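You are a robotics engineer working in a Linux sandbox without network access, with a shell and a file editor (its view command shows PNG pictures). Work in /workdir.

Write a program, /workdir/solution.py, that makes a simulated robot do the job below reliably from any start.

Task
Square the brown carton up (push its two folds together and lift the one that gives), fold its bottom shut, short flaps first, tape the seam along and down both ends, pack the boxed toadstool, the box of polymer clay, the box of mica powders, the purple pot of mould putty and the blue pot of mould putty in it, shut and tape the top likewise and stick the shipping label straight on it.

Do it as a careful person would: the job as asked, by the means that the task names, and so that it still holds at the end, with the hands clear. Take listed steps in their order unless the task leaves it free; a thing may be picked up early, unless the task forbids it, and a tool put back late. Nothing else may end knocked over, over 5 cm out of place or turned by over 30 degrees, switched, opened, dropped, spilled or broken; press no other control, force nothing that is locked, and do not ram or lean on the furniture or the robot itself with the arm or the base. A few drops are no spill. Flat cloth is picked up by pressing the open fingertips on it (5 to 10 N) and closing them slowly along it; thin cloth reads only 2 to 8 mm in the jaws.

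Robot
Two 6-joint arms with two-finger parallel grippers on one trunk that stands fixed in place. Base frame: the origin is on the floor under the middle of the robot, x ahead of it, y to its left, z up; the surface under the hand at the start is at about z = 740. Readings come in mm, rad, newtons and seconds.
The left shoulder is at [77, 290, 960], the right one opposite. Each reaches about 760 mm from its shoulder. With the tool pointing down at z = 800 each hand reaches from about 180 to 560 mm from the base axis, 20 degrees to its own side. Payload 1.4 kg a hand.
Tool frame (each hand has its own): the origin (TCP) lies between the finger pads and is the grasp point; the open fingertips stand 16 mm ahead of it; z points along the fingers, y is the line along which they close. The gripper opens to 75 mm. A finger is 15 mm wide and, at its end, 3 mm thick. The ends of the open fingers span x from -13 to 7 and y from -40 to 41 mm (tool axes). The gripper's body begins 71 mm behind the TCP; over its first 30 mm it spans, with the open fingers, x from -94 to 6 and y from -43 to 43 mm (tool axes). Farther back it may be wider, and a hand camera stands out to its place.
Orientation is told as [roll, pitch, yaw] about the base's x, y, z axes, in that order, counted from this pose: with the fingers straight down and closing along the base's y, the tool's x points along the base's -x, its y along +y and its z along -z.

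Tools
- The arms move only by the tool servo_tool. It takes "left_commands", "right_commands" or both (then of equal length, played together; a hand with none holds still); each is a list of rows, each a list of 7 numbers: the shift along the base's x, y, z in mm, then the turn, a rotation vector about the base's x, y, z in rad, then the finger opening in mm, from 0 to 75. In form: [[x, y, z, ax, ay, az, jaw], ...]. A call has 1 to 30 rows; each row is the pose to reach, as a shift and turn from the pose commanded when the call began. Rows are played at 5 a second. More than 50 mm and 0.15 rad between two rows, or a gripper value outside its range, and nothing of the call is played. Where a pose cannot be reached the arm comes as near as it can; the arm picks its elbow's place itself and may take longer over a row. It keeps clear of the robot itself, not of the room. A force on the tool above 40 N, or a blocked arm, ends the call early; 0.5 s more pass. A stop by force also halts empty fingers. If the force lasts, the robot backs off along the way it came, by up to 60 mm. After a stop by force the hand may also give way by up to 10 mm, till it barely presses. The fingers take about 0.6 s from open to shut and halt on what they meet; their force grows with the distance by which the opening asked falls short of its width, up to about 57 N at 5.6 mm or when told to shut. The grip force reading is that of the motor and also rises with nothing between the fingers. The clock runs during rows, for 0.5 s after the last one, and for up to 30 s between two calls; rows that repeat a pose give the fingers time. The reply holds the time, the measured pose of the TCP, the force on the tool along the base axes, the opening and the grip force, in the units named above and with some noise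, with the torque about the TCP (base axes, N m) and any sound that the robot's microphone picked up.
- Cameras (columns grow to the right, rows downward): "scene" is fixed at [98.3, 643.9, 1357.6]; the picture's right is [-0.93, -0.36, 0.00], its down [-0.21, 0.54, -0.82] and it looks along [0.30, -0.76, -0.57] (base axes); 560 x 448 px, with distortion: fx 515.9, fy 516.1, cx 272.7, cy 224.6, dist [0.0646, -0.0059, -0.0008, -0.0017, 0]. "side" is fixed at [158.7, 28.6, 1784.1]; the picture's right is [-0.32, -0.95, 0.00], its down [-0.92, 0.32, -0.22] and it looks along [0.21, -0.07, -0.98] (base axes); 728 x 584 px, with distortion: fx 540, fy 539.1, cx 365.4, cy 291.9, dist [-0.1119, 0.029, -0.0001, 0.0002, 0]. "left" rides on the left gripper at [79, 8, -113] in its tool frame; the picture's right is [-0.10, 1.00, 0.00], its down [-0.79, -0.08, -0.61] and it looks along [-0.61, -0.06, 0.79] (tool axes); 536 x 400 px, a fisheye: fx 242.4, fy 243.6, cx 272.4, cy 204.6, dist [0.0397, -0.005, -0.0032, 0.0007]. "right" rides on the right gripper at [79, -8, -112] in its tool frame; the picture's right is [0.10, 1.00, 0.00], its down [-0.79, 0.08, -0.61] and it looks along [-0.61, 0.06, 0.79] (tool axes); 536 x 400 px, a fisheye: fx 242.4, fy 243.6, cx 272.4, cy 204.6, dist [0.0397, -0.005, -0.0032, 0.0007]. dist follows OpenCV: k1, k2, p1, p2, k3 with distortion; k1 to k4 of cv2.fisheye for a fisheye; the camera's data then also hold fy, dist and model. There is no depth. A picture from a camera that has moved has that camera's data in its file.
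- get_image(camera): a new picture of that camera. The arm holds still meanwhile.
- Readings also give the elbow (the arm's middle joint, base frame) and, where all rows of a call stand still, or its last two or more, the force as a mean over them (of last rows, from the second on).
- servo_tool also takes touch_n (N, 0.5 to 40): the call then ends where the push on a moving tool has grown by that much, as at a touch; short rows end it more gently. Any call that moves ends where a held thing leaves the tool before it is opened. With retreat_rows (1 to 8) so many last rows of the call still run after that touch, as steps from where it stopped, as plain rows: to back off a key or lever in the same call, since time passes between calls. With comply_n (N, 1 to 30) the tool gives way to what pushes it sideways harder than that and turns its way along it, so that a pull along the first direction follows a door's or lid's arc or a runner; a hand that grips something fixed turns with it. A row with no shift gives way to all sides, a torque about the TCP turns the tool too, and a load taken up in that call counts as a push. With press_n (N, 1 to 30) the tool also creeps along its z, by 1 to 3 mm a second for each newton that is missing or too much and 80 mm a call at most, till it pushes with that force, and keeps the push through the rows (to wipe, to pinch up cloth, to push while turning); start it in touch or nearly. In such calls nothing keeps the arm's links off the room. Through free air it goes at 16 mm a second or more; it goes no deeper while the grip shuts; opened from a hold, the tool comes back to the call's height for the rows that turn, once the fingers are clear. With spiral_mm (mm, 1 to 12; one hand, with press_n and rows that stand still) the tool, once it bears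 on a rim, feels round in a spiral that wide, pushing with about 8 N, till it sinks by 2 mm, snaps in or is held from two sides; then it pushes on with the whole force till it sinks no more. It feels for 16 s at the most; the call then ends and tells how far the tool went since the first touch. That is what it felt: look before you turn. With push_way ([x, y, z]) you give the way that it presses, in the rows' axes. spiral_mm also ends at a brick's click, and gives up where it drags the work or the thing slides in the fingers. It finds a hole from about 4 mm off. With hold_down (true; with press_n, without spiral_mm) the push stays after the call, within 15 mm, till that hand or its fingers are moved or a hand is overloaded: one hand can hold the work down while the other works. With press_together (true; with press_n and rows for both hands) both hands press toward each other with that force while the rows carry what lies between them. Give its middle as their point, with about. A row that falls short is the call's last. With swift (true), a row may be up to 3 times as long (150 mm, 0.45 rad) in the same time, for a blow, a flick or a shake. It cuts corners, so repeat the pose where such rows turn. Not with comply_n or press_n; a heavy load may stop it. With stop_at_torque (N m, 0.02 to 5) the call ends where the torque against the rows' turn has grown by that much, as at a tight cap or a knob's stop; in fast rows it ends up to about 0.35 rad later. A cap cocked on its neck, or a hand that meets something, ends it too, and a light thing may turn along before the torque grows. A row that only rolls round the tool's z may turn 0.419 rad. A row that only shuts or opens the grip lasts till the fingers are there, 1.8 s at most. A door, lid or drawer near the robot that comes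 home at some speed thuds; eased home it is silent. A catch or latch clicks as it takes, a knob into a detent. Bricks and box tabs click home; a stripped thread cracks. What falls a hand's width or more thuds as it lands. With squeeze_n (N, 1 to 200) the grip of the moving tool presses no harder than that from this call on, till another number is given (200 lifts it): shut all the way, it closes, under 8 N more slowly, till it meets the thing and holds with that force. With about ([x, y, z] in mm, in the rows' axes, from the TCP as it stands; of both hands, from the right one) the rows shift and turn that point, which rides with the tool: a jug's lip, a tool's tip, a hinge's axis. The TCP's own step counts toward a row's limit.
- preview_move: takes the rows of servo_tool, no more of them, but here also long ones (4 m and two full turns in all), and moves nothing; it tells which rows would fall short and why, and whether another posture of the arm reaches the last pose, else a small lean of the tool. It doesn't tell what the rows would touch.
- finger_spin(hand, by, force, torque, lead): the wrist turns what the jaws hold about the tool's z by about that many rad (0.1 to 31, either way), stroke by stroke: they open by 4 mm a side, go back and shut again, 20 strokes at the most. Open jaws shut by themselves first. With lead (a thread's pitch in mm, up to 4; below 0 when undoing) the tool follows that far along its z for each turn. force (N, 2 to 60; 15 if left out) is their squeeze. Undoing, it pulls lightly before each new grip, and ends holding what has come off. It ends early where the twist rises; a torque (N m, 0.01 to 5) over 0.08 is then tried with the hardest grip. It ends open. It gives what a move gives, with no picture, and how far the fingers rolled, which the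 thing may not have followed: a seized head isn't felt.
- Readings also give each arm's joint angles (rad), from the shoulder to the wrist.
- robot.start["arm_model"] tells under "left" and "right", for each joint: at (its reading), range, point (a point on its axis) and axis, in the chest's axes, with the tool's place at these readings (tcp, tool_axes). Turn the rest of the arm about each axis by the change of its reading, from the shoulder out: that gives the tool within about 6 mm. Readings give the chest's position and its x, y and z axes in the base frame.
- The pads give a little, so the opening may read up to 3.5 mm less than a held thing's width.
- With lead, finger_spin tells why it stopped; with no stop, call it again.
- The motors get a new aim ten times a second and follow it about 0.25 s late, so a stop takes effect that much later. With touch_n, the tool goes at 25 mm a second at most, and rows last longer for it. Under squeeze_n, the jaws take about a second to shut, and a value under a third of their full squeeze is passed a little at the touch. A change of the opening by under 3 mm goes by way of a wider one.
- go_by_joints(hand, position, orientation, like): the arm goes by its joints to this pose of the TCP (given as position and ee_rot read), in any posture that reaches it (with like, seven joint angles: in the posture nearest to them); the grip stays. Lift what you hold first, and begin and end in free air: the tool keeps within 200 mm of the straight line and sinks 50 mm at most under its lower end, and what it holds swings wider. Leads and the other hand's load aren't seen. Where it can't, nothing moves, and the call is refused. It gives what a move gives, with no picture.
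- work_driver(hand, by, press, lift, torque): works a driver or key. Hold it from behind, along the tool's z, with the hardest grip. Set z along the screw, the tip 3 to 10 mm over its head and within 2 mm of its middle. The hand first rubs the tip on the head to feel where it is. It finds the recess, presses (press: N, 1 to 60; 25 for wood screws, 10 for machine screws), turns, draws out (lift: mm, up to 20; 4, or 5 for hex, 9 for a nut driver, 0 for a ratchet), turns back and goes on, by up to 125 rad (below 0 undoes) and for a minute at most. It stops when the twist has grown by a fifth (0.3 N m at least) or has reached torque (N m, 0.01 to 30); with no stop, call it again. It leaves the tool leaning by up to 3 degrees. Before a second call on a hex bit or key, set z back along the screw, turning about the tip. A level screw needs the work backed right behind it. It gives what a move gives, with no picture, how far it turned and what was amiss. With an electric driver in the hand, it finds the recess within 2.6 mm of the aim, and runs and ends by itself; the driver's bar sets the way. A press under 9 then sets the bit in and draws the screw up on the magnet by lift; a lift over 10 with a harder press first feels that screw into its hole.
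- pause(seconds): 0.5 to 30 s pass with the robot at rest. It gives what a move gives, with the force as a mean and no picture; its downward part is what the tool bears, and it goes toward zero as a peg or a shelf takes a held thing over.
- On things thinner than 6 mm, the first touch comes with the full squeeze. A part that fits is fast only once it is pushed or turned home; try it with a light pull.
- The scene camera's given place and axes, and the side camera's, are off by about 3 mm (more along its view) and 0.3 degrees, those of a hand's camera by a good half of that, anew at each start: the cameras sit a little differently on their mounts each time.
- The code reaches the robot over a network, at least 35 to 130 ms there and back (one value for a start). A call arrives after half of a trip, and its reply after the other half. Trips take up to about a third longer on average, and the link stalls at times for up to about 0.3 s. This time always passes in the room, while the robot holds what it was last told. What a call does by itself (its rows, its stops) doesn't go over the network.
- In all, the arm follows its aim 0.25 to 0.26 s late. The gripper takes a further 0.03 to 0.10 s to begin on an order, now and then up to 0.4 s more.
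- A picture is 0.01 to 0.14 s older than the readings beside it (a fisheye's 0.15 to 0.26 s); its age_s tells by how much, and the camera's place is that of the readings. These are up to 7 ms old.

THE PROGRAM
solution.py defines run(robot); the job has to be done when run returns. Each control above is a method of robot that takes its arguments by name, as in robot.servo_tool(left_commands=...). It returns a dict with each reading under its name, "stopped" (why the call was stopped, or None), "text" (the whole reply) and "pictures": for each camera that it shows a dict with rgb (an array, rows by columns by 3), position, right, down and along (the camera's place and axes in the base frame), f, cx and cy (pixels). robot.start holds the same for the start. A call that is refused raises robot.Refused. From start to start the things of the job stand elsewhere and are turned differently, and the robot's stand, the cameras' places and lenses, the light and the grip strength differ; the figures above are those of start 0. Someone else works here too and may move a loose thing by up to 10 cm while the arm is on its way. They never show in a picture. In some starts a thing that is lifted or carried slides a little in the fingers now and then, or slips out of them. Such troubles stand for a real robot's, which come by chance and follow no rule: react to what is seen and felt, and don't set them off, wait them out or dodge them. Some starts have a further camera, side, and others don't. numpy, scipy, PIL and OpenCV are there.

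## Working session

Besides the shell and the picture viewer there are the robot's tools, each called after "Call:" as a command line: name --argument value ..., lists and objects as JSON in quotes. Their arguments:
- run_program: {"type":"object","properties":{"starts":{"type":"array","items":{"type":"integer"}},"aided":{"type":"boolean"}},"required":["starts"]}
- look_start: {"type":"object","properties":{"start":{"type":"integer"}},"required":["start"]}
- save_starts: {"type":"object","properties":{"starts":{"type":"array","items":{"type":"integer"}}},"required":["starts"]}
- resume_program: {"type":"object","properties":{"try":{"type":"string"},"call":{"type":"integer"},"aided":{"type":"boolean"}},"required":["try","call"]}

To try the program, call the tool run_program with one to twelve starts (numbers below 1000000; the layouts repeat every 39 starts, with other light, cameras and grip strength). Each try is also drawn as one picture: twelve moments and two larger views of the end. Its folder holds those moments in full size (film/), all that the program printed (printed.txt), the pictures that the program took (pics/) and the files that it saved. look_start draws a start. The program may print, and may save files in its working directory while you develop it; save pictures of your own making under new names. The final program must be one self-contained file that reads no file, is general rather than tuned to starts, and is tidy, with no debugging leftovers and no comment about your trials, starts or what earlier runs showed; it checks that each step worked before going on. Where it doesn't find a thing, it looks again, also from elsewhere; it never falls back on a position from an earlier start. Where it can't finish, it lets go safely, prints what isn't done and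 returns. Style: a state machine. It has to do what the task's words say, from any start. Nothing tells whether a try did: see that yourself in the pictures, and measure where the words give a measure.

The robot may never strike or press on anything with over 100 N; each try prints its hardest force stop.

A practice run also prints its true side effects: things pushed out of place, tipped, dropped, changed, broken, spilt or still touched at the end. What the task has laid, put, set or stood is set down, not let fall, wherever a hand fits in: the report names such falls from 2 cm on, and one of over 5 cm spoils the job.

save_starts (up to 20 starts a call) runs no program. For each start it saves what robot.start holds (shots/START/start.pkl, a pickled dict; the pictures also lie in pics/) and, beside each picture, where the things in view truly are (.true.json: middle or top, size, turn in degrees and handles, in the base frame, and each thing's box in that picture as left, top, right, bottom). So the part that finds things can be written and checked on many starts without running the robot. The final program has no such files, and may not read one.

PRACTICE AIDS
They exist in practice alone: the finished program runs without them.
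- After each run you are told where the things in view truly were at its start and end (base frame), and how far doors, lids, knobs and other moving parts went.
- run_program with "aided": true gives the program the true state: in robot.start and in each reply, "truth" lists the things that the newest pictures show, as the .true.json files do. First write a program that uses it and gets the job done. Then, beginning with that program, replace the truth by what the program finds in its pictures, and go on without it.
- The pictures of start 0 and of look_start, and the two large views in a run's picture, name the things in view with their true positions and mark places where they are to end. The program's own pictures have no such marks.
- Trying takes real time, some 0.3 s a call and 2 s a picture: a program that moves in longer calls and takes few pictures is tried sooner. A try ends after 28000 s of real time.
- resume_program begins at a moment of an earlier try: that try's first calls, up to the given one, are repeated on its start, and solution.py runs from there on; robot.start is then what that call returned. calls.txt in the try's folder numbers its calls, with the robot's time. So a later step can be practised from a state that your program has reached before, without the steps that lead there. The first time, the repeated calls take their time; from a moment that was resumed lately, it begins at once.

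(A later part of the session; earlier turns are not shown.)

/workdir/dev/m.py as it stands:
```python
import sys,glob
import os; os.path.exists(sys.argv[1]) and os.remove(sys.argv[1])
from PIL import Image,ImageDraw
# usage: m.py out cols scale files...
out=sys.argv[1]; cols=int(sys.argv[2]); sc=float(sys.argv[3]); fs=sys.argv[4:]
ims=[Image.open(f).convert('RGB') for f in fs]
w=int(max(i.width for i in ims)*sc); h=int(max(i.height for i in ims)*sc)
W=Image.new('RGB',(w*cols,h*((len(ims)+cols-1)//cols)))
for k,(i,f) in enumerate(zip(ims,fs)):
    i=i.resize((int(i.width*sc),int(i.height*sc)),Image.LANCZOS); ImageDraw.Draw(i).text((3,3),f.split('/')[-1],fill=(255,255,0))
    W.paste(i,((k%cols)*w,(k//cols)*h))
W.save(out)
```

```bash
cd /workdir && ls && cat mk.sh && cat dev/e15.py && cat dev/dbg.py
```

```text
dev
lib0.py
mk.sh
pics
runs
shots
solution.py
src
start0
#!/bin/bash
# mk.sh exp.py [checkpoint.pkl]
cd /workdir; cat src/10*.py src/20*.py dev/cam.py dev/dbg.py "$1" > solution.py
if [ -n "$2" ]; then echo "STATE='$(base64 -w0 $2)'" >> solution.py; fi
python3 dev/dry.py 2>&1 | tail -${N:-3}
def run(robot):
    robot,rig,L,R,D=begin(robot); D.snap('go')
    c,t,n=frame(D); W=world(D); C=carton(D); H=918
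    def at(a,ang,r=62,f=3,s=0): return (c+s*t+a.sign*n*(77-r*sin(ang)+6*cos(ang))+Z*(H+r*cos(ang)+4*sin(ang)),None,None,-f*(Z*sin(ang)+a.sign*n*cos(ang)))
    p=c-42*n+Z*915
    rig.go(R,p+40*Z,tool_axes(-Z+.2*n,x=-n),30,W+C)
    rig.move({R:[(p,),(),(None,None,50),(None,None,57),()]},speed=50); D.snap('spread',('side','right'))
    rig.move({R:[(p-24*Z,None,55,-2*Z)]},speed=30); D.snap('pushed',('side','right','scene'))
    K=ANY_WAY; ob=R.balls()
    sc=np.min([L.rate(at(L,g,r=62-g/5,s=60)[0][None],K[:,None],0,W,carton(D,back=g),ob) for g in (0,30,60,90)],0); k=sc.argmax(); print(sc[k],K[k][:,2],K[k][:,0])
    rig.go(L,at(L,-20,s=60)[0],K[k],0,W+C)
    for g in (15,30,60,90):
        rig.move({L:[at(L,h,r=62-h/5,s=60) for h in (g-10,g)]},speed=50); D.snap('f%d'%g,('side','scene'))
    rig.move({L:[(None,None,None,-9*Z)],R:[(None,None,30,NO_PUSH),(),(),(p+50*Z,)]}); D.snap('out'); D.save('back')
    c,t,n=frame(D); ob=L.balls()
    sc=np.min([R.rate(at(R,g,r=62-g/5,s=10)[0][None],K[:,None],0,W,carton(D,front=g),ob) for g in (0,30,60,90)],0); k=sc.argmax(); print(sc[k],K[k][:,2],K[k][:,0])
    rig.go(R,at(R,-20,s=10)[0],K[k],0,W+carton(D))
    for g in (30,60,90):
        rig.move({R:[at(R,h,r=62-h/5,s=10) for h in (g-20,g-10,g)]},speed=50); D.snap('f%d'%g,('side','scene'))
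    rig.move({R:[(None,None,None,-9*Z)]}); rig.wait(30); D.snap('shut'); D.save('shut')
    rig.move({a:[at(a,g,f=0,s=s,r=44) for g in (90,70,50,30,10)] for a,s in((L,60),(R,10))}); D.snap('rel'); D.save('rel')
import pickle, time
np.set_printoptions(precision=1,suppress=True,linewidth=200)
CAL1={'left':vec(4,-20,10,-35,0,10)/1000,'right':vec(-18,-8,0,-17,-30,-29)/1000}
def note(rig,reply,arms):
    extra = [l for l in reply['text'].split('\n') if not l.startswith(('time', 'left_', 'right_', 'chest', 'left joints', 'right joints', 'stops so', 'stopped'))]
    if extra or reply["stopped"]: print('NOTE', reply['time'], reply["stopped"], extra)
class Dbg:
    def __init__(s,rig):
        s.rig=rig; s.robot=rig.robot; s.T={}; s.n=0; s.upd(s.robot.start)
    def upd(s,r):
        seen={}
        for t in r.get('truth',[]):
            n=t['name'].replace('brown carton ','')
            if n in seen and 'pot' in n: n+='2'
            seen[n]=t
        s.T.update(seen); return seen
    def snap(s,tag,cams=('side','scene')):
        seen={}
        for c in cams:
            r=s.robot.get_image(camera=c); seen.update(s.upd(r))
            cv2.imwrite(f's{s.n:02d}_{tag}_{c}.png',r['pictures'][c]['rgb'][...,::-1])
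        s.n+=1
        c=seen.get('brown carton')
        print(tag,' '.join('%s=%.0f'%(''.join(w[0] for w in n.split()),t['now']) for n,t in sorted(seen.items()) if abs(t.get('now',0))>2.5 and n not in('back wall','right wall')), (np.int_(c['centre']).tolist(),c['yaw'],c['tilt']) if c else '', *['%s d%s F%s w%.0f'%(a.side[0],np.int_(np.round(a.pose()[0]-a.p)),np.int_(a.force.round()),a.width) for a in s.rig.arms])
        return seen
    def save(s,tag,**more):
        st={'n':s.robot.n,'T':s.T,'sn':s.n,'more':more,'arms':[{k:(v.__dict__ if k=='load' else v) for k,v in a.__dict__.items() if k!='chain'} for a in s.rig.arms],
            'start':{k:v for k,v in s.robot.first.items() if k in('arm_model','chest position')}}
        pickle.dump(st,open(f'ck_{tag}.pkl','wb')); print('CK',tag,s.robot.n)
class Counted:
    def __init__(s,robot,st):
        s._r=robot; s.n=st['n'] if st else 0; s.first=s.start={**(st['start'] if st else {}),**robot.start}; s.Refused=robot.Refused
    def __getattr__(s,k):
        f=getattr(s._r,k)
        def g(*a,**kw): s.n+=1; return f(*a,**kw)
        return g
def begin(robot):
    import base64
    st=pickle.loads(base64.b64decode(STATE)) if 'STATE' in globals() else None
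    robot=Counted(robot,st)
    if 'left_position' not in robot.start: robot.start.update(robot.pause(seconds=.5))
    rig=Rig(robot); D=Dbg(rig)
    if st:
        for a,d in zip(rig.arms,st['arms']):
            a.__dict__.update(d); a.load=Load(**d['load']) if isinstance(d['load'],dict) else Load()
            if 'aim_q' in d: a.aim=a.__dict__.pop('aim_q'); a.p,a.R=a.pose(a.aim)
        D.T=st['T']; D.n=st['sn']; D.more=st['more']
    else:
        for a in rig.arms: a.offset=CAL1[a.side]; a.rest_where_it_is()
    return robot,rig,rig.left,rig.right,D
def gun_axes(t,phi):
    c,s=math.cos(math.radians(phi)),math.sin(math.radians(phi)); u=-(t*c+Z*s); v=Z*c-t*s
    return np.column_stack([u,v,np.cross(u,v)])
def frame(D):
    c=D.T['brown carton']; a=math.radians(c['yaw']); t=-vec(math.cos(a),math.sin(a),0); n=np.cross(t,Z)
    w=math.radians(D.T['left wall']['now']); m=vec(*c['centre'])+76.5*(n*math.sin(w)-t*math.cos(w)); m[2]=0
    return m,t,n
def world(D,gun=True):
    B=[Block('table',(800,0,640),(1000,2000,200)),Block('bar',(0,0,840),(240,900,120)),Block('post',(0,0,1200),(70,70,700)),Block('printer',(710,-285,778),(150,120,76))]
    for n,t in D.T.items():
        if n.startswith(('box','pot')) or (gun and 'gun' in n): B.append(Block(n,t['centre'],t['size'],turn(Z,t['yaw'])))
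    return B
def carton(D,H=918,**ang):
    c,t,n=frame(D); A=np.column_stack([t,-n,Z]); B=[Block('body',c+Z*(740+H)/2,(217,157,H-740),A)]
    for name,o,h,wd,dz in (('left',t,107,146,-4),('right',-t,107,146,-4),('front',-n,77,210,0),('back',n,77,210,0)):
        a=ang.get(name,D.T[name+' bottom flap']['now']); d=Z*cos(a)-o*sin(a); e=np.cross(Z,o)
        B.append(Block(name,c+o*h+Z*(H+dz)+38*d,(76,wd,4),np.column_stack([d,e,np.cross(d,e)])))
    return B
```

```bash
cd /workdir && cat src/10_geometry.py src/20_arm.py dev/cam.py
```

```text
import math

import cv2
import numpy as np
from scipy.spatial.transform import Rotation

X, Y, Z = np.eye(3)
DOWN = np.diag([-1.0, 1.0, -1.0])
NO_PUSH = np.zeros(3)


class Trouble(Exception):
    """A step did not work out."""


# ---------------------------------------------------------------- geometry

def vec(*values):
    return np.array(values, float)


def norm(v):
    return np.linalg.norm(v, axis=-1)


def unit(v):
    v = np.asarray(v, float)
    return v / norm(v)[..., None]


def sin(degrees):
    return np.sin(np.radians(degrees))


def cos(degrees):
    return np.cos(np.radians(degrees))


def rot(v):
    """Rotation matrix of a rotation vector."""
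    return cv2.Rodrigues(np.asarray(v, float))[0]


def rotvec(R):
    return Rotation.from_matrix(R).as_rotvec()


def turn(axis, degrees):
    return rot(unit(axis) * math.radians(degrees))


def about(axis, angle):
    """Rotations by angles in rad about the axis numbered 0, 1 or 2."""
    i, j = (axis + 1) % 3, (axis + 2) % 3
    R = np.zeros(np.shape(angle) + (3, 3))
    R[..., axis, axis] = 1
    R[..., i, i] = R[..., j, j] = np.cos(angle)
    R[..., j, i] = np.sin(angle)
    R[..., i, j] = -R[..., j, i]
    return R


def tool_axes(z, y=None, x=None):
    """Tool orientation with the fingers along z, and y (or x) as near as can be to the one given."""
    z = unit(z)
    y = np.cross(z, x) if y is None else y
    y = unit(y - z * np.dot(y, z))
    return np.column_stack([np.cross(y, z), y, z])


def closing_along(line, step=6):
    """All tool orientations whose fingers close along a line."""
    first = tool_axes(np.cross(line, vec(0.3, 0.5, 0.8)), y=line)
    return np.array([turn(line, a) @ first @ turn(Z, b) for a in range(0, 360, step) for b in (0, 180)])


ANY_WAY = Rotation.random(8000, random_state=1).as_matrix()


class Chain:
    """Kinematics of one arm: a turning base, three pitch joints, a wrist yaw and a roll. Takes arrays of poses."""
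    JOINTS = [0, 1, 3, 4, 5, 6]
    SHOULDER, UPPER, FORE, LINK = 20.0, 264.0, vec(245, 0, 60), 74.0
    WRIST = vec(-44, 0, -166.3)
    AHEAD = np.array([[0.0, 0, 1], [0, 1, 0], [-1, 0, 0]])

    def __init__(self, start, side):
        model = start["arm_model"][side]
        self.sign = 1 if side == "left" else -1
        self.base = vec(*model["point"][0][:2], model["point"][1][2]) + start["chest position"]
        low, high = np.array(model["range"])[self.JOINTS].T
        self.low = low + vec(0.1, 0.1, 0.36, 0.07, 0.1, 0.12)
        self.high = high - vec(0.1, 0.1, 0.1, 0.07, 0.1, 0.12)

    def forward(self, q):
        """The TCP, the tool's axes, and a point and the axis of each joint."""
        s = self.sign
        q = np.moveaxis(q, -1, 0)
        plane = about(2, -s * q[0])
        link = plane @ about(1, q[1] + q[2] + q[3] - math.pi / 2)
        hand = link @ about(2, s * (q[4] - math.pi / 2))
        R = hand @ about(0, -s * q[5]) @ self.AHEAD
        shoulder = self.base + self.SHOULDER * plane[..., 0]
        elbow = shoulder + self.UPPER * (plane @ about(1, q[1]))[..., 2]
        pitch = elbow + plane @ about(1, q[1] + q[2] - math.pi / 2) @ self.FORE
        wrist = pitch + self.LINK * link[..., 0]
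        points = np.broadcast_arrays(self.base, shoulder, elbow, pitch, wrist, wrist)
        axes = np.broadcast_arrays(-s * Z, *[plane[..., 1]] * 3, s * link[..., 2], -s * hand[..., 0])
        return wrist - R @ self.WRIST, R, np.stack(points, -2), np.stack(axes, -2)

    def inverse(self, p, R):
        """Joint angles for a pose of the TCP, whatever their limits; the elbow's goes below zero out of reach."""
        s = self.sign
        x, y, z = np.moveaxis(p + R @ self.WRIST - self.base, -1, 0)
        heading = np.arctan2(y, x)
        M = about(2, -heading) @ R @ self.AHEAD.T
        pitch = np.arctan2(-M[..., 2, 0], M[..., 0, 0])
        out = np.hypot(x, y) - self.SHOULDER - self.LINK * np.cos(pitch)
        up = z + self.LINK * np.sin(pitch)
        fore, crank = norm(self.FORE), math.atan2(self.FORE[2], self.FORE[0])
        c = (out * out + up * up - self.UPPER ** 2 - fore ** 2) / (2 * self.UPPER * fore)
        bend = np.arccos(np.clip(c, -1, 1)) - 2 * np.maximum(c - 1, 0)
        lift = np.arctan2(out, up) - np.arctan2(fore * np.sin(bend), self.UPPER + fore * np.cos(bend))
        return np.stack([-s * heading, lift, bend + crank, pitch - lift - bend - crank + math.pi / 2,
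                         math.pi / 2 + s * np.arcsin(np.clip(M[..., 1, 0], -1, 1)),
                         -s * np.arctan2(-M[..., 1, 2], M[..., 1, 1])], -1)

    def slack(self, q):
        """The least distance (rad) of any joint from its limits."""
        return np.minimum(q - self.low, self.high - q).min(-1)


class Block:
    """An oriented box."""

    def __init__(self, name, centre, size, axes=None):
        self.name, self.centre, self.half = name, np.array(centre, float), np.array(size, float) / 2
        self.axes = np.eye(3) if axes is None else axes

    def distance(self, points):
        """How far points lie outside it; below zero inside."""
        d = np.abs((points - self.centre) @ self.axes) - self.half
        inside = np.minimum(np.maximum(np.maximum(d[..., 0], d[..., 1]), d[..., 2]), 0)
        np.maximum(d, 0, out=d)
        return np.sqrt(np.einsum("...i,...i", d, d)) + inside

    def corners(self):
        signs = np.array([(i, j, k) for i in (-1, 1) for j in (-1, 1) for k in (-1, 1)])
        return self.centre + (signs * self.half) @ self.axes.T


def gaps(centres, radii, blocks):
    """For each ball the gap to the nearest block."""
    flat = centres.reshape(-1, 3)
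    least = np.full(len(flat), 500.0)
    for block in blocks:
        np.minimum(least, block.distance(flat), out=least)
    return least.reshape(centres.shape[:-1]) - radii


def gaps_between(centres, radii, others, other_radii):
    """For each ball the gap to the nearest of some other balls."""
    square = ((centres ** 2).sum(-1)[..., None] + (others ** 2).sum(-1)[..., None, :]
              - 2 * centres @ np.swapaxes(others, -1, -2))
    return (np.sqrt(np.maximum(square, 0)) - other_radii).min(-1) - radii


# ---------------------------------------------------------------- the arms

TIP = vec(-3, 0, 16)
# The hand as balls (x, y, z, radius) in the tool frame; a finger's y counts from its inner face.
FINGER = np.array([(-8, 2, 14, 2), (2, 2, 14, 2), (0, 3, 0, 4), (-1, 5, -15, 5), (-4, 8, -32, 8), (-8, 12, -54, 12),
                   (-20, 3, 1, 4), (-33, 4, -13, 5), (-46, 6, -28, 7), (-62, 10, -44, 10), (-83, 12, -57, 12),
                   (-18, 6, -20, 7), (-25, 10, -40, 10), (-45, 12, -55, 12)], float)
PALM = np.array([(x, y, -76, 12) for x in (-83, -58, -32, -6) for y in (-30, 30)]
                + [(-83, 0, -76, 12), (-6, 0, -76, 12), (-88, 0, -97, 12), (-45, 0, -105, 29), (-45, 0, -140, 29),
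                   (-44, 0, -170, 29), (5, 3, -121, 6), (30, 5, -121, 6), (55, 7, -121, 6), (84, 8, -119, 16)], float)


class Load:
    """What a hand carries: its mass in kg, where that acts, and its shape as balls, all in the tool frame."""

    def __init__(self, mass=0.0, middle=TIP, balls=()):
        self.mass, self.middle, self.balls = mass, middle, np.reshape(balls, (-1, 4))


class Arm:
    """One soft arm: its calibration, its shape, and the pose that it was last sent to."""
    FRICTION = vec(4, 10, 9, 7, 8, 7) / 1000
    STIFFNESS = vec(80, 80, 80, 10, 10, 10)
    FLEX = vec(0, 1.4, 0.9, 3, 3, 0) / 1000
    PLAY = vec(2.5, 0.6, 0.3, 0.3, 1.3, 1) / 1000

    def __init__(self, start, side):
        self.side = side
        self.chain = Chain(start, side)
        self.sign, self.base = self.chain.sign, self.chain.base
        self.offset, self.way = np.zeros(6), np.zeros(6)
        self.load, self.point, self.push = Load(), TIP, NO_PUSH
        self.read(start)
        self.jaw = self.width
        self.rest_where_it_is()

    def read(self, reply):
        s = self.side
        self.q = np.array(reply[s + "_joint angles"])[Chain.JOINTS]
        self.read_pose = (np.array(reply[s + "_position"]),
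                          Rotation.from_euler("xyz", reply[s + "_ee_rot"]).as_matrix() @ DOWN)
        self.force = np.array(reply[s + "_contact_force"])
        self.width = reply[s + "_grip_width"]

    def rest_where_it_is(self):
        self.sent, self.push = self.read_pose, NO_PUSH
        self.aim = self.true_angles()
        self.p, self.R = self.pose()

    def torques(self, q, push):
        """Joint torques (N m) from the arm's own weight, and from its load and from what it pushes on."""
        p, R, o, axes = self.chain.forward(q)
        middles = np.array([(o[1] + o[2]) / 2, (o[2] + o[3]) / 2, (o[3] + o[4]) / 2, o[5], p + R @ vec(-44, 0, -100),
                            p + R @ self.load.middle, p + R @ self.point])
        forces = np.vstack([np.outer([1.3, 1.0, 0.45, 0.4, 0.6, self.load.mass], -9.8 * Z), -push])
        each = (np.cross(middles[:, None] - o, forces[:, None]) * axes).sum(-1) / 1000
        return np.tril(each[:5], 1).sum(0), each[5:].sum(0)

    def true_angles(self):
        return self.q + self.offset + self.FLEX * sum(self.torques(self.q, self.push)) - self.PLAY * self.way

    def pose(self, q=None):
        """Where the steered point truly is, and the tool's axes."""
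        p, R = self.chain.forward(self.true_angles() if q is None else q)[:2]
        return p + R @ self.point, R

    def steer(self, point):
        """Make this point of the tool frame the one that waypoints refer to."""
        self.p, self.point = self.p + self.R @ (point - self.point), point

    def angles(self, p, R):
        return self.chain.inverse(p - R @ self.point, R)

    def slack(self, q):
        return self.chain.slack(q - self.offset)

    def command(self, q, push):
        """The pose to send so that the arm truly comes to these angles and pushes there with that force."""
        self.way = np.clip(self.way + (q - self.aim) / 0.004, -1, 1)
        self.aim = q
        own, outer = self.torques(q, push)
        q = q - self.offset - self.FLEX * (own + outer) + (self.FRICTION + self.PLAY) * self.way - outer / self.STIFFNESS
        return self.chain.forward(np.clip(q, self.chain.low - 0.02, self.chain.high + 0.02))[:2]

    def hand_balls(self, jaw):
        finger = FINGER + vec(0, jaw / 2, 0, 0)
        return np.vstack([finger, finger * vec(1, -1, 1, 1), PALM * vec(1, self.sign, 1, 1), self.load.balls])

    def balls(self, q=None, jaw=None):
        """Centres and radii of balls that fill the hand, its load and the arm."""
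        p, R, o, axes = self.chain.forward(self.aim if q is None else q)
        hand = self.hand_balls(self.width if jaw is None else jaw)
        shoulder, elbow, pitch, wrist = np.moveaxis(o[..., 1:5, :], -2, 0)
        side = self.sign * axes[..., 4, :]
        crank = elbow + 0.24 * np.cross(pitch - elbow, axes[..., 2, :])
        limb = ([(wrist + 62 * side, 39), ((wrist + pitch) / 2 + 35 * side, 38), (pitch, 42), (elbow, 48)]
                + [(crank + t * (pitch - crank), 36) for t in (0, 0.2, 0.4, 0.6, 0.8)]
                + [(shoulder + t * (elbow - shoulder), 38) for t in (0.55, 0.78)])
        centres = np.concatenate([p[..., None, :] + hand[:, :3] @ np.swapaxes(R, -1, -2),
                                  np.stack([c for c, _ in limb], -2)], -2)
        return centres, np.r_[hand[:, 3], [r for _, r in limb]]

    def room_wanted(self):
        """The gap that each ball should keep: little at the fingertips, whose place is best known."""
        hand = self.hand_balls(0)
        return np.r_[np.clip(0.15 * norm(hand[:, :3] - self.point), 3, 16), np.full(11, 22)]

    def rate(self, points, axes, jaw, blocks, touched=(), others=None):
        """Rates strokes, given as points (T, 3) or (N, T, 3) and tool axes (N, T, 3, 3): 1 is roomy, 0 just possible.

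        The balls at the steered point may meet the touched blocks. others are balls (T, M, 3) with their radii."""
        q = self.angles(points, axes)
        score = self.slack(q).min(-1) / 0.25
        able = np.flatnonzero(score > 0)
        score[score <= 0] -= 10
        if len(able):
            centres, radii = self.balls(q[able], jaw)
            wanted = self.room_wanted()
            gap = gaps(centres, radii, blocks)
            far = wanted > 3
            gap[..., far] = np.minimum(gap[..., far], gaps(centres[..., far, :], radii[far], touched))
            if others is not None:
                gap = np.minimum(gap, gaps_between(centres, radii, *others) - 12)
            score[able] = np.minimum(score[able], (gap / wanted).min((-1, -2)))
        return np.minimum(score, 0.9 + 0.1 * score)

    def route(self, goal, jaw, blocks, others):
        """Joint angles to pass on the way to a goal so that the arm keeps clear."""
        start, steps = self.aim, np.linspace(0, 1, 9)[:, None]
        weights = vec(450, 450, 400, 260, 200, 120)

        def gap(q):
            centres, radii = self.balls(q, jaw)
            return np.minimum(gaps(centres, radii, blocks), gaps_between(centres, radii, *others) - 12)

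        at_ends = gap(np.array([start, goal]))

        def cost(vias):
            nodes = np.concatenate([np.tile(start, (len(vias), 1, 1)), vias, np.tile(goal, (len(vias), 1, 1))], 1)
            legs = np.diff(nodes, axis=1)
            q = (nodes[:, :-1, None] + steps * legs[:, :, None]).reshape(len(vias), -1, 6)
            wanted = np.minimum(at_ends[0] + 0.1 * norm((q - start) * weights)[..., None] - 2,
                                at_ends[1] + 0.1 * norm((q - goal) * weights)[..., None] - 2)
            lack = np.maximum(np.minimum(wanted, 28) - gap(q), 0).max(-1)
            return norm(legs * weights).sum(-1) + 60 * lack.max(-1) + 10 * lack.sum(-1), lack.max(-1)

        best = np.array([(2 * start + goal) / 3, (start + 2 * goal) / 3])
        (least,), (lack,) = cost(best[None])
        random = np.random.default_rng(0)
        ends = [self.pose(q) for q in (start, goal)]
        for attempt, spread in enumerate((110, 80, 50, 30, 20, 150, 60, 30, 15)):
            if lack < 1 or (attempt == 5 and lack < 12):
                break
            vias = best + random.normal(size=(50, 2, 6)) * spread / weights * (random.random((50, 2, 1)) < 0.8)
            if attempt == 0:
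                raised = [[self.angles(p + up * Z - back * R[:, 2], R) for p, R in ends]
                          for up in (0, 50, 100, 160, 230) for back in (0, 60, 130)]
                vias = np.concatenate([vias, raised])
            vias = np.clip(vias, self.chain.low + self.offset, self.chain.high + self.offset)
            costs, lacks = cost(vias)
            k = costs.argmin()
            if costs[k] < least:
                best, least, lack = vias[k], costs[k], lacks[k]
        if lack > 24:
            raise Trouble(f"the {self.side} arm finds no free way")
        return [*best, goal]


class Rig:
    """Both arms, moved together."""

    def __init__(self, robot):
        self.robot = robot
        self.left, self.right = self.arms = [Arm(robot.start, s) for s in ("left", "right")]

    def other(self, arm):
        return self.right if arm is self.left else self.left

    def take(self, reply):
        for arm in self.arms:
            arm.read(reply)
        return reply

    def wait(self, seconds):
        self.take(self.robot.pause(seconds=seconds))

    def move(self, paths, speed=100, spin=0.5):
        """Straight moves. paths maps arms to waypoints (place, axes, jaw, push); what is None or left out stays."""
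        rows = {arm: [] for arm in paths}
        last = {arm: (arm.p, arm.R, arm.jaw, arm.push) for arm in paths}
        for i in range(max(map(len, paths.values()))):
            goals, count = {}, 1
            for arm, path in paths.items():
                given = tuple(path[min(i, len(path) - 1)]) + (None,) * 4
                goal = goals[arm] = [old if new is None else new for old, new in zip(last[arm], given)]
                count = max(count, math.ceil(5 * max(norm(goal[0] - last[arm][0]) / speed,
                                                     norm(rotvec(goal[1] @ last[arm][1].T)) / spin,
                                                     norm(goal[3] - last[arm][3]) / 15)))
            for arm, (p, R, jaw, push) in goals.items():
                p0, R0, jaw0, push0 = last[arm]
                for t in np.arange(1, count + 1) / count:
                    q = arm.angles(p0 + t * (p - p0), rot(t * rotvec(R @ R0.T)) @ R0)
                    if arm.slack(q) < -0.08:
                        raise Trouble(f"the {arm.side} hand cannot reach {p.round()}")
                    rows[arm].append((q, jaw0 + t * (jaw - jaw0), push0 + t * (push - push0)))
            last = goals
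        self.play(rows)

    def go(self, arm, p, R, jaw, blocks, speed=220):
        """Takes a hand to a pose through free air."""
        goal = arm.angles(p, R)
        if arm.slack(goal) < -0.08:
            raise Trouble(f"the {arm.side} hand cannot reach {p.round()}")
        rows, q0 = [], arm.aim
        for q in arm.route(goal, max(jaw, arm.width), blocks, self.other(arm).balls()):
            count = math.ceil(5 * max(norm(arm.pose(q)[0] - arm.pose(q0)[0]) / speed, norm(q - q0) * 250 / speed, 0.1))
            rows += [(q0 + t * (q - q0), jaw if rows else arm.jaw, NO_PUSH) for t in np.arange(1, count + 1) / count]
            q0 = q
        self.play({arm: rows})

    def play(self, rows):
        """Plays rows (joint angles, jaw, push), cut into calls that the robot accepts."""
        arms = list(rows)
        queue = list(zip(*[[arm.command(q, push) + (jaw,) for q, jaw, push in rows[arm]] for arm in arms]))
        for arm in arms:
            q, arm.jaw, arm.push = rows[arm][-1]
            arm.p, arm.R = arm.pose(q)
        while queue:
            batch, before = [], [arm.sent for arm in arms]
            while queue and len(batch) < 30:
                steps = [(p - p0, rotvec(R @ R0.T)) for (p, R, _), (p0, R0) in zip(queue[0], before)]
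                if any(norm(shift) > 48 or norm(twist) > 0.14 for shift, twist in steps):
                    queue.insert(0, [(p0 + shift / 2, rot(twist / 2) @ R0, row[2])
                                     for (shift, twist), (p0, R0), row in zip(steps, before, queue[0])])
                elif any(norm(rotvec(row[1] @ arm.sent[1].T)) > 1.2 for row, arm in zip(queue[0], arms)):
                    break
                else:
                    batch.append(queue.pop(0))
                    before = [row[:2] for row in batch[-1]]
            reply = self.take(self.robot.servo_tool(**{
                arm.side + "_commands": [np.r_[p - arm.sent[0], rotvec(R @ arm.sent[1].T), np.clip(jaw, 0, 75)].tolist()
                                         for p, R, jaw in column] for arm, column in zip(arms, zip(*batch))}))
            for arm, pose in zip(arms, before):
                arm.sent = pose
            note(self, reply, arms)  # DEBUG
            if reply["stopped"]:
                for arm in arms:
                    arm.rest_where_it_is()
                raise Trouble(reply["stopped"])


import numpy as np, cv2


class View:
    """One picture with its camera."""

    def __init__(self, picture):
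        self.rgb = np.ascontiguousarray(picture["rgb"])
        self.p = np.array(picture["position"], float)
        u, _, vt = np.linalg.svd(np.column_stack([picture[k] for k in ("right", "down", "along")]))
        self.R = u @ vt
        self.f = np.array([picture["f"], picture.get("fy", picture["f"])], float)
        self.c = np.array([picture["cx"], picture["cy"]], float)
        self.dist = np.r_[np.array(picture.get("dist", []), float), np.zeros(5)][:5]
        self.fisheye = picture.get("model") == "fisheye"

    def project(self, points):
        """Pixels of points of the base frame; far outside the picture for what the lens cannot see."""
        c = (np.asarray(points, float) - self.p) @ self.R
        k = self.dist
        if self.fisheye:
            r = np.hypot(c[..., 0], c[..., 1]) + 1e-9
            t = np.arctan2(r, c[..., 2])
            t2 = t * t
            uv = c[..., :2] * (t * (1 + t2 * (k[0] + t2 * (k[1] + t2 * (k[2] + t2 * k[3])))) / r)[..., None]
            bad = t > 1.5
        else:
            depth = np.maximum(c[..., 2], 1e-3)
            x, y = c[..., 0] / depth, c[..., 1] / depth
            r2 = x * x + y * y
            bad = r2 > 2
            r2 = np.minimum(r2, 2)
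            gain = 1 + r2 * (k[0] + r2 * (k[1] + r2 * k[4]))
            uv = np.stack([x * gain + 2 * k[2] * x * y + k[3] * (r2 + 2 * x * x),
                           y * gain + k[2] * (r2 + 2 * y * y) + 2 * k[3] * x * y], -1)
        return np.where(bad[..., None], -1e4, uv * self.f + self.c)

    def rays(self, pixels):
        uv = ((np.asarray(pixels, float) - self.c) / self.f).reshape(-1, 1, 2)
        if self.fisheye:
            xy = cv2.fisheye.undistortPoints(uv, np.eye(3), self.dist[:4])
        else:
            xy = cv2.undistortPoints(uv, np.eye(3), self.dist)
        d = np.c_[xy.reshape(-1, 2), np.ones(len(xy))] @ self.R.T
        return d / np.linalg.norm(d, axis=1, keepdims=True)

    def on_level(self, pixels, z):
        d = self.rays(pixels)
        return self.p + d * ((z - self.p[2]) / d[:, 2:])

    def sample(self, points, image=None):
        uv = self.project(points).astype(np.float32)
        return cv2.remap(self.rgb if image is None else image, uv[..., 0], uv[..., 1], cv2.INTER_LINEAR)
```

Call:
resume_program --try "021_start1" --call 106 --aided true

```text
start 1: the program ran to its end; ended at 228 s after 46 calls; force stops 0; side effects: pk carton is still touched; pk carton back bottom is still touched; picture: runs/022_start1/film.png
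truly, at the start (base frame, mm): brown carton middle [505.0, 35.0, 742.0], turned -90.0 degrees; boxed toadstool middle [611.0, 346.0, 761.0], turned 155.0 degrees; brown carton inside top [460.0, 35.0, 818.0], turned -90.0 degrees; box of polymer clay middle [553.0, 222.0, 757.0], turned -32.0 degrees; box of mica powders middle [638.0, 186.0, 756.0], turned -100.0 degrees; pot of mould putty middle [460.0, 227.0, 761.0], turned 107.0 degrees; pot of mould putty middle [417.0, 336.0, 761.0], turned 16.0 degrees; shipping label middle [675.0, -285.0, 815.0], turned -90.0 degrees; brown carton left bottom flap middle [420.0, 65.0, 748.0], turned to 0.0 degrees (shut 90.0, open 0.0); red tape gun middle [469.0, -378.0, 769.0], turned 6.0 degrees; brown carton front bottom flap middle [416.0, 35.0, 742.0], turned to 0.0 degrees (shut 90.0, open 0.0); brown carton left wall middle [505.0, 65.0, 748.0], turned to 2.0 degrees (shut 90.0, open 0.0); brown carton left top flap middle [590.0, 65.0, 748.0], turned to 0.0 degrees (shut 90.0, open 0.0); brown carton right bottom flap middle [420.0, -145.0, 744.0], turned to -0.0 degrees (shut 90.0, open 0.0); brown carton front top flap middle [594.0, 35.0, 742.0], turned to 0.0 degrees (shut 90.0, open 0.0); brown carton back bottom flap middle [416.0, -115.0, 751.0], turned to 0.0 degrees (shut 90.0, open 0.0)
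truly, at the end (base frame, mm): brown carton middle [352.0, -53.0, 901.0], turned -16.0 degrees; boxed toadstool middle [611.0, 346.0, 761.0], turned 155.0 degrees; brown carton inside top [389.0, 18.0, 941.0], turned -16.0 degrees; box of polymer clay middle [553.0, 222.0, 757.0], turned -32.0 degrees; box of mica powders middle [644.0, 212.0, 756.0], turned -105.0 degrees; pot of mould putty middle [460.0, 227.0, 761.0], turned 107.0 degrees; pot of mould putty middle [417.0, 336.0, 761.0], turned 16.0 degrees; shipping label middle [675.0, -285.0, 815.0], turned -90.0 degrees; brown carton front bottom flap middle [386.0, -60.0, 983.0], turned to 0.9 degrees (shut 90.0, open 0.0); brown carton back bottom flap middle [431.0, 86.0, 977.0], turned to 1.1 degrees (shut 90.0, open 0.0); brown carton back wall middle [397.0, 94.0, 896.0], turned to 92.5 degrees (shut 90.0, open 0.0); brown carton left bottom flap middle [334.0, 32.0, 978.0], turned to 74.2 degrees (shut 90.0, open 0.0); brown carton left wall middle [280.0, 47.0, 940.0], turned to 87.5 degrees (shut 90.0, open 0.0); brown carton right bottom flap middle [457.0, 0.0, 921.0], turned to 79.4 degrees (shut 90.0, open 0.0); brown carton front top flap middle [318.0, -45.0, 819.0], turned to 0.2 degrees (shut 90.0, open 0.0); brown carton back top flap middle [363.0, 97.0, 814.0], turned to 6.6 degrees (shut 90.0, open 0.0)
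truly, parts that move: brown carton left bottom flap turns from 90 (shut) to 0 (open) degrees: 0 at the start, 0 to 75.8 on the way, 74.2 at the end; brown carton front bottom flap turns from 90 (shut) to 0 (open) degrees: 0 at the start, -1.4 to 14 on the way, 0.9 at the end; brown carton left wall turns from 90 (shut) to 0 (open) degrees: 2 at the start, 2 to 90.5 on the way, 87.5 at the end; brown carton left top flap turns from 90 (shut) to 0 (open) degrees: 0 at the start, 0 to 1.2 on the way, 0.5 at the end; brown carton right bottom flap turns from 90 (shut) to 0 (open) degrees: -0 at the start, -0 to 98 on the way, 79.4 at the end; brown carton front top flap turns from 90 (shut) to 0 (open) degrees: 0 at the start, 0 to 10.6 on the way, 0.2 at the end; brown carton back bottom flap turns from 90 (shut) to 0 (open) degrees: 0 at the start, -1.3 to 10.7 on the way, 1.1 at the end; brown carton right wall turns from 90 (shut) to 0 (open) degrees: 87.4 at the start, 87.4 to 90.5 on the way, 89 at the end
go btf=6 lbf=75 lw=88 rbf=80 ([371, -21, 866], -48.0, 90) l d[ 0  1 -1] F[-10  -1  -4] w0 r d[2 1 1] F[3 2 1] w60
spread lbf=70 lw=88 rbf=75 ([368, -18, 866], -47.0, 90) l d[1 1 0] F[-6 -1 -2] w0 r d[0 0 5] F[3 3 2] w57
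pushed lbf=74 lw=88 rbf=79 ([368, -18, 866], -47.0, 90) l d[1 1 0] F[-7 -1 -1] w0 r d[ 0  0 18] F[2 2 9] w52
1.0035019960986513 [ 0.3 -0.8 -0.5] [-0.1  0.4 -0.9]
f15 bbf=5 ftf=4 lbf=74 lw=88 rbf=79 ([366, -20, 866], -47.0, 90) l d[ 1  6 -3] F[10  4  2] w0 r d[-3 -2 17] F[ 1  2 10] w52
f30 bbf=7 ftf=6 lbf=74 lw=88 rbf=80 ([363, -23, 866], -46.0, 90) l d[9 9 0] F[2 7 1] w0 r d[-6 -4 17] F[ 2  2 10] w52
f60 bbf=9 ftf=9 lbf=74 lw=89 rbf=80 ([361, -25, 866], -46.0, 90) l d[21 16  6] F[6 4 4] w0 r d[-9 -8 16] F[2 0 9] w52
f90 bbf=11 ftf=11 lbf=74 lw=89 rbf=80 ([360, -27, 865], -45.0, 90) l d[26 17  9] F[2 3 6] w0 r d[-10  -9  16] F[ 1  0 10] w52
out btf=4 lbf=74 lw=88 rbf=80 ([347, -54, 866], -32.0, 90) l d[-23  18 -44] F[2 0 3] w0 r d[ 0 -2  1] F[-7 -7 -4] w30
CK back 134
1.1280813143381347 [ 0.2  0.8 -0.6] [ 0.6 -0.6 -0.6]
f30 bbf=6 btf=10 fbf=12 lbf=75 lw=90 rbf=80 ([359, -49, 866], -32.0, 90) l d[-21  22 -46] F[2 4 2] w0 r d[ 7 -3  7] F[-6 -9  2] w0
f60 bbf=9 btf=19 fbf=13 lbf=75 lw=90 rbf=80 ([367, -37, 866], -32.0, 91) l d[-14  35 -49] F[1 9 1] w0 r d[ 6 -5 21] F[ -5 -10  14] w0
f90 bbf=10 btf=19 fbf=13 lbf=76 lw=90 rbf=80 ([385, -33, 866], -26.0, 91) l d[-12  39 -50] F[ 1 10  1] w0 r d[16 -8 27] F[ -6 -12  18] w0
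shut btf=7 lbf=74 lw=88 ([378, -52, 867], -22.0, 90) l d[-23  22 -48] F[0 0 1] w0 r d[-31 -33 -55] F[-1 -3  2] w0
CK shut 149
rel btf=7 lbf=74 lw=88 rbf=79 ([352, -53, 901], -16.0, 91) l d[-1  0 -4] F[-6 -1 -2] w0 r d[-3 -3 -4] F[3 2 1] w0
CK rel 152
```

```bash
cd /workdir && ls runs/022_start1 | head -50; python3 dev/m.py pics/a.png 3 0.9 runs/022_start1/s*_go_side.png runs/022_start1/s*_spread_*.png runs/022_start1/s*_pushed_*.png
```

```text
calls.txt
ck_back.pkl
ck_rel.pkl
ck_shut.pkl
film
film.png
pics
printed.txt
s34_go_scene.png
s34_go_side.png
s35_spread_right.png
s35_spread_side.png
s36_pushed_right.png
s36_pushed_scene.png
s36_pushed_side.png
s37_f15_scene.png
s37_f15_side.png
s38_f30_scene.png
s38_f30_side.png
s39_f60_scene.png
s39_f60_side.png
s40_f90_scene.png
s40_f90_side.png
s41_out_scene.png
s41_out_side.png
s42_f30_scene.png
s42_f30_side.png
s43_f60_scene.png
s43_f60_side.png
s44_f90_scene.png
s44_f90_side.png
s45_shut_scene.png
s45_shut_side.png
s46_rel_scene.png
s46_rel_side.png
solution.py
```

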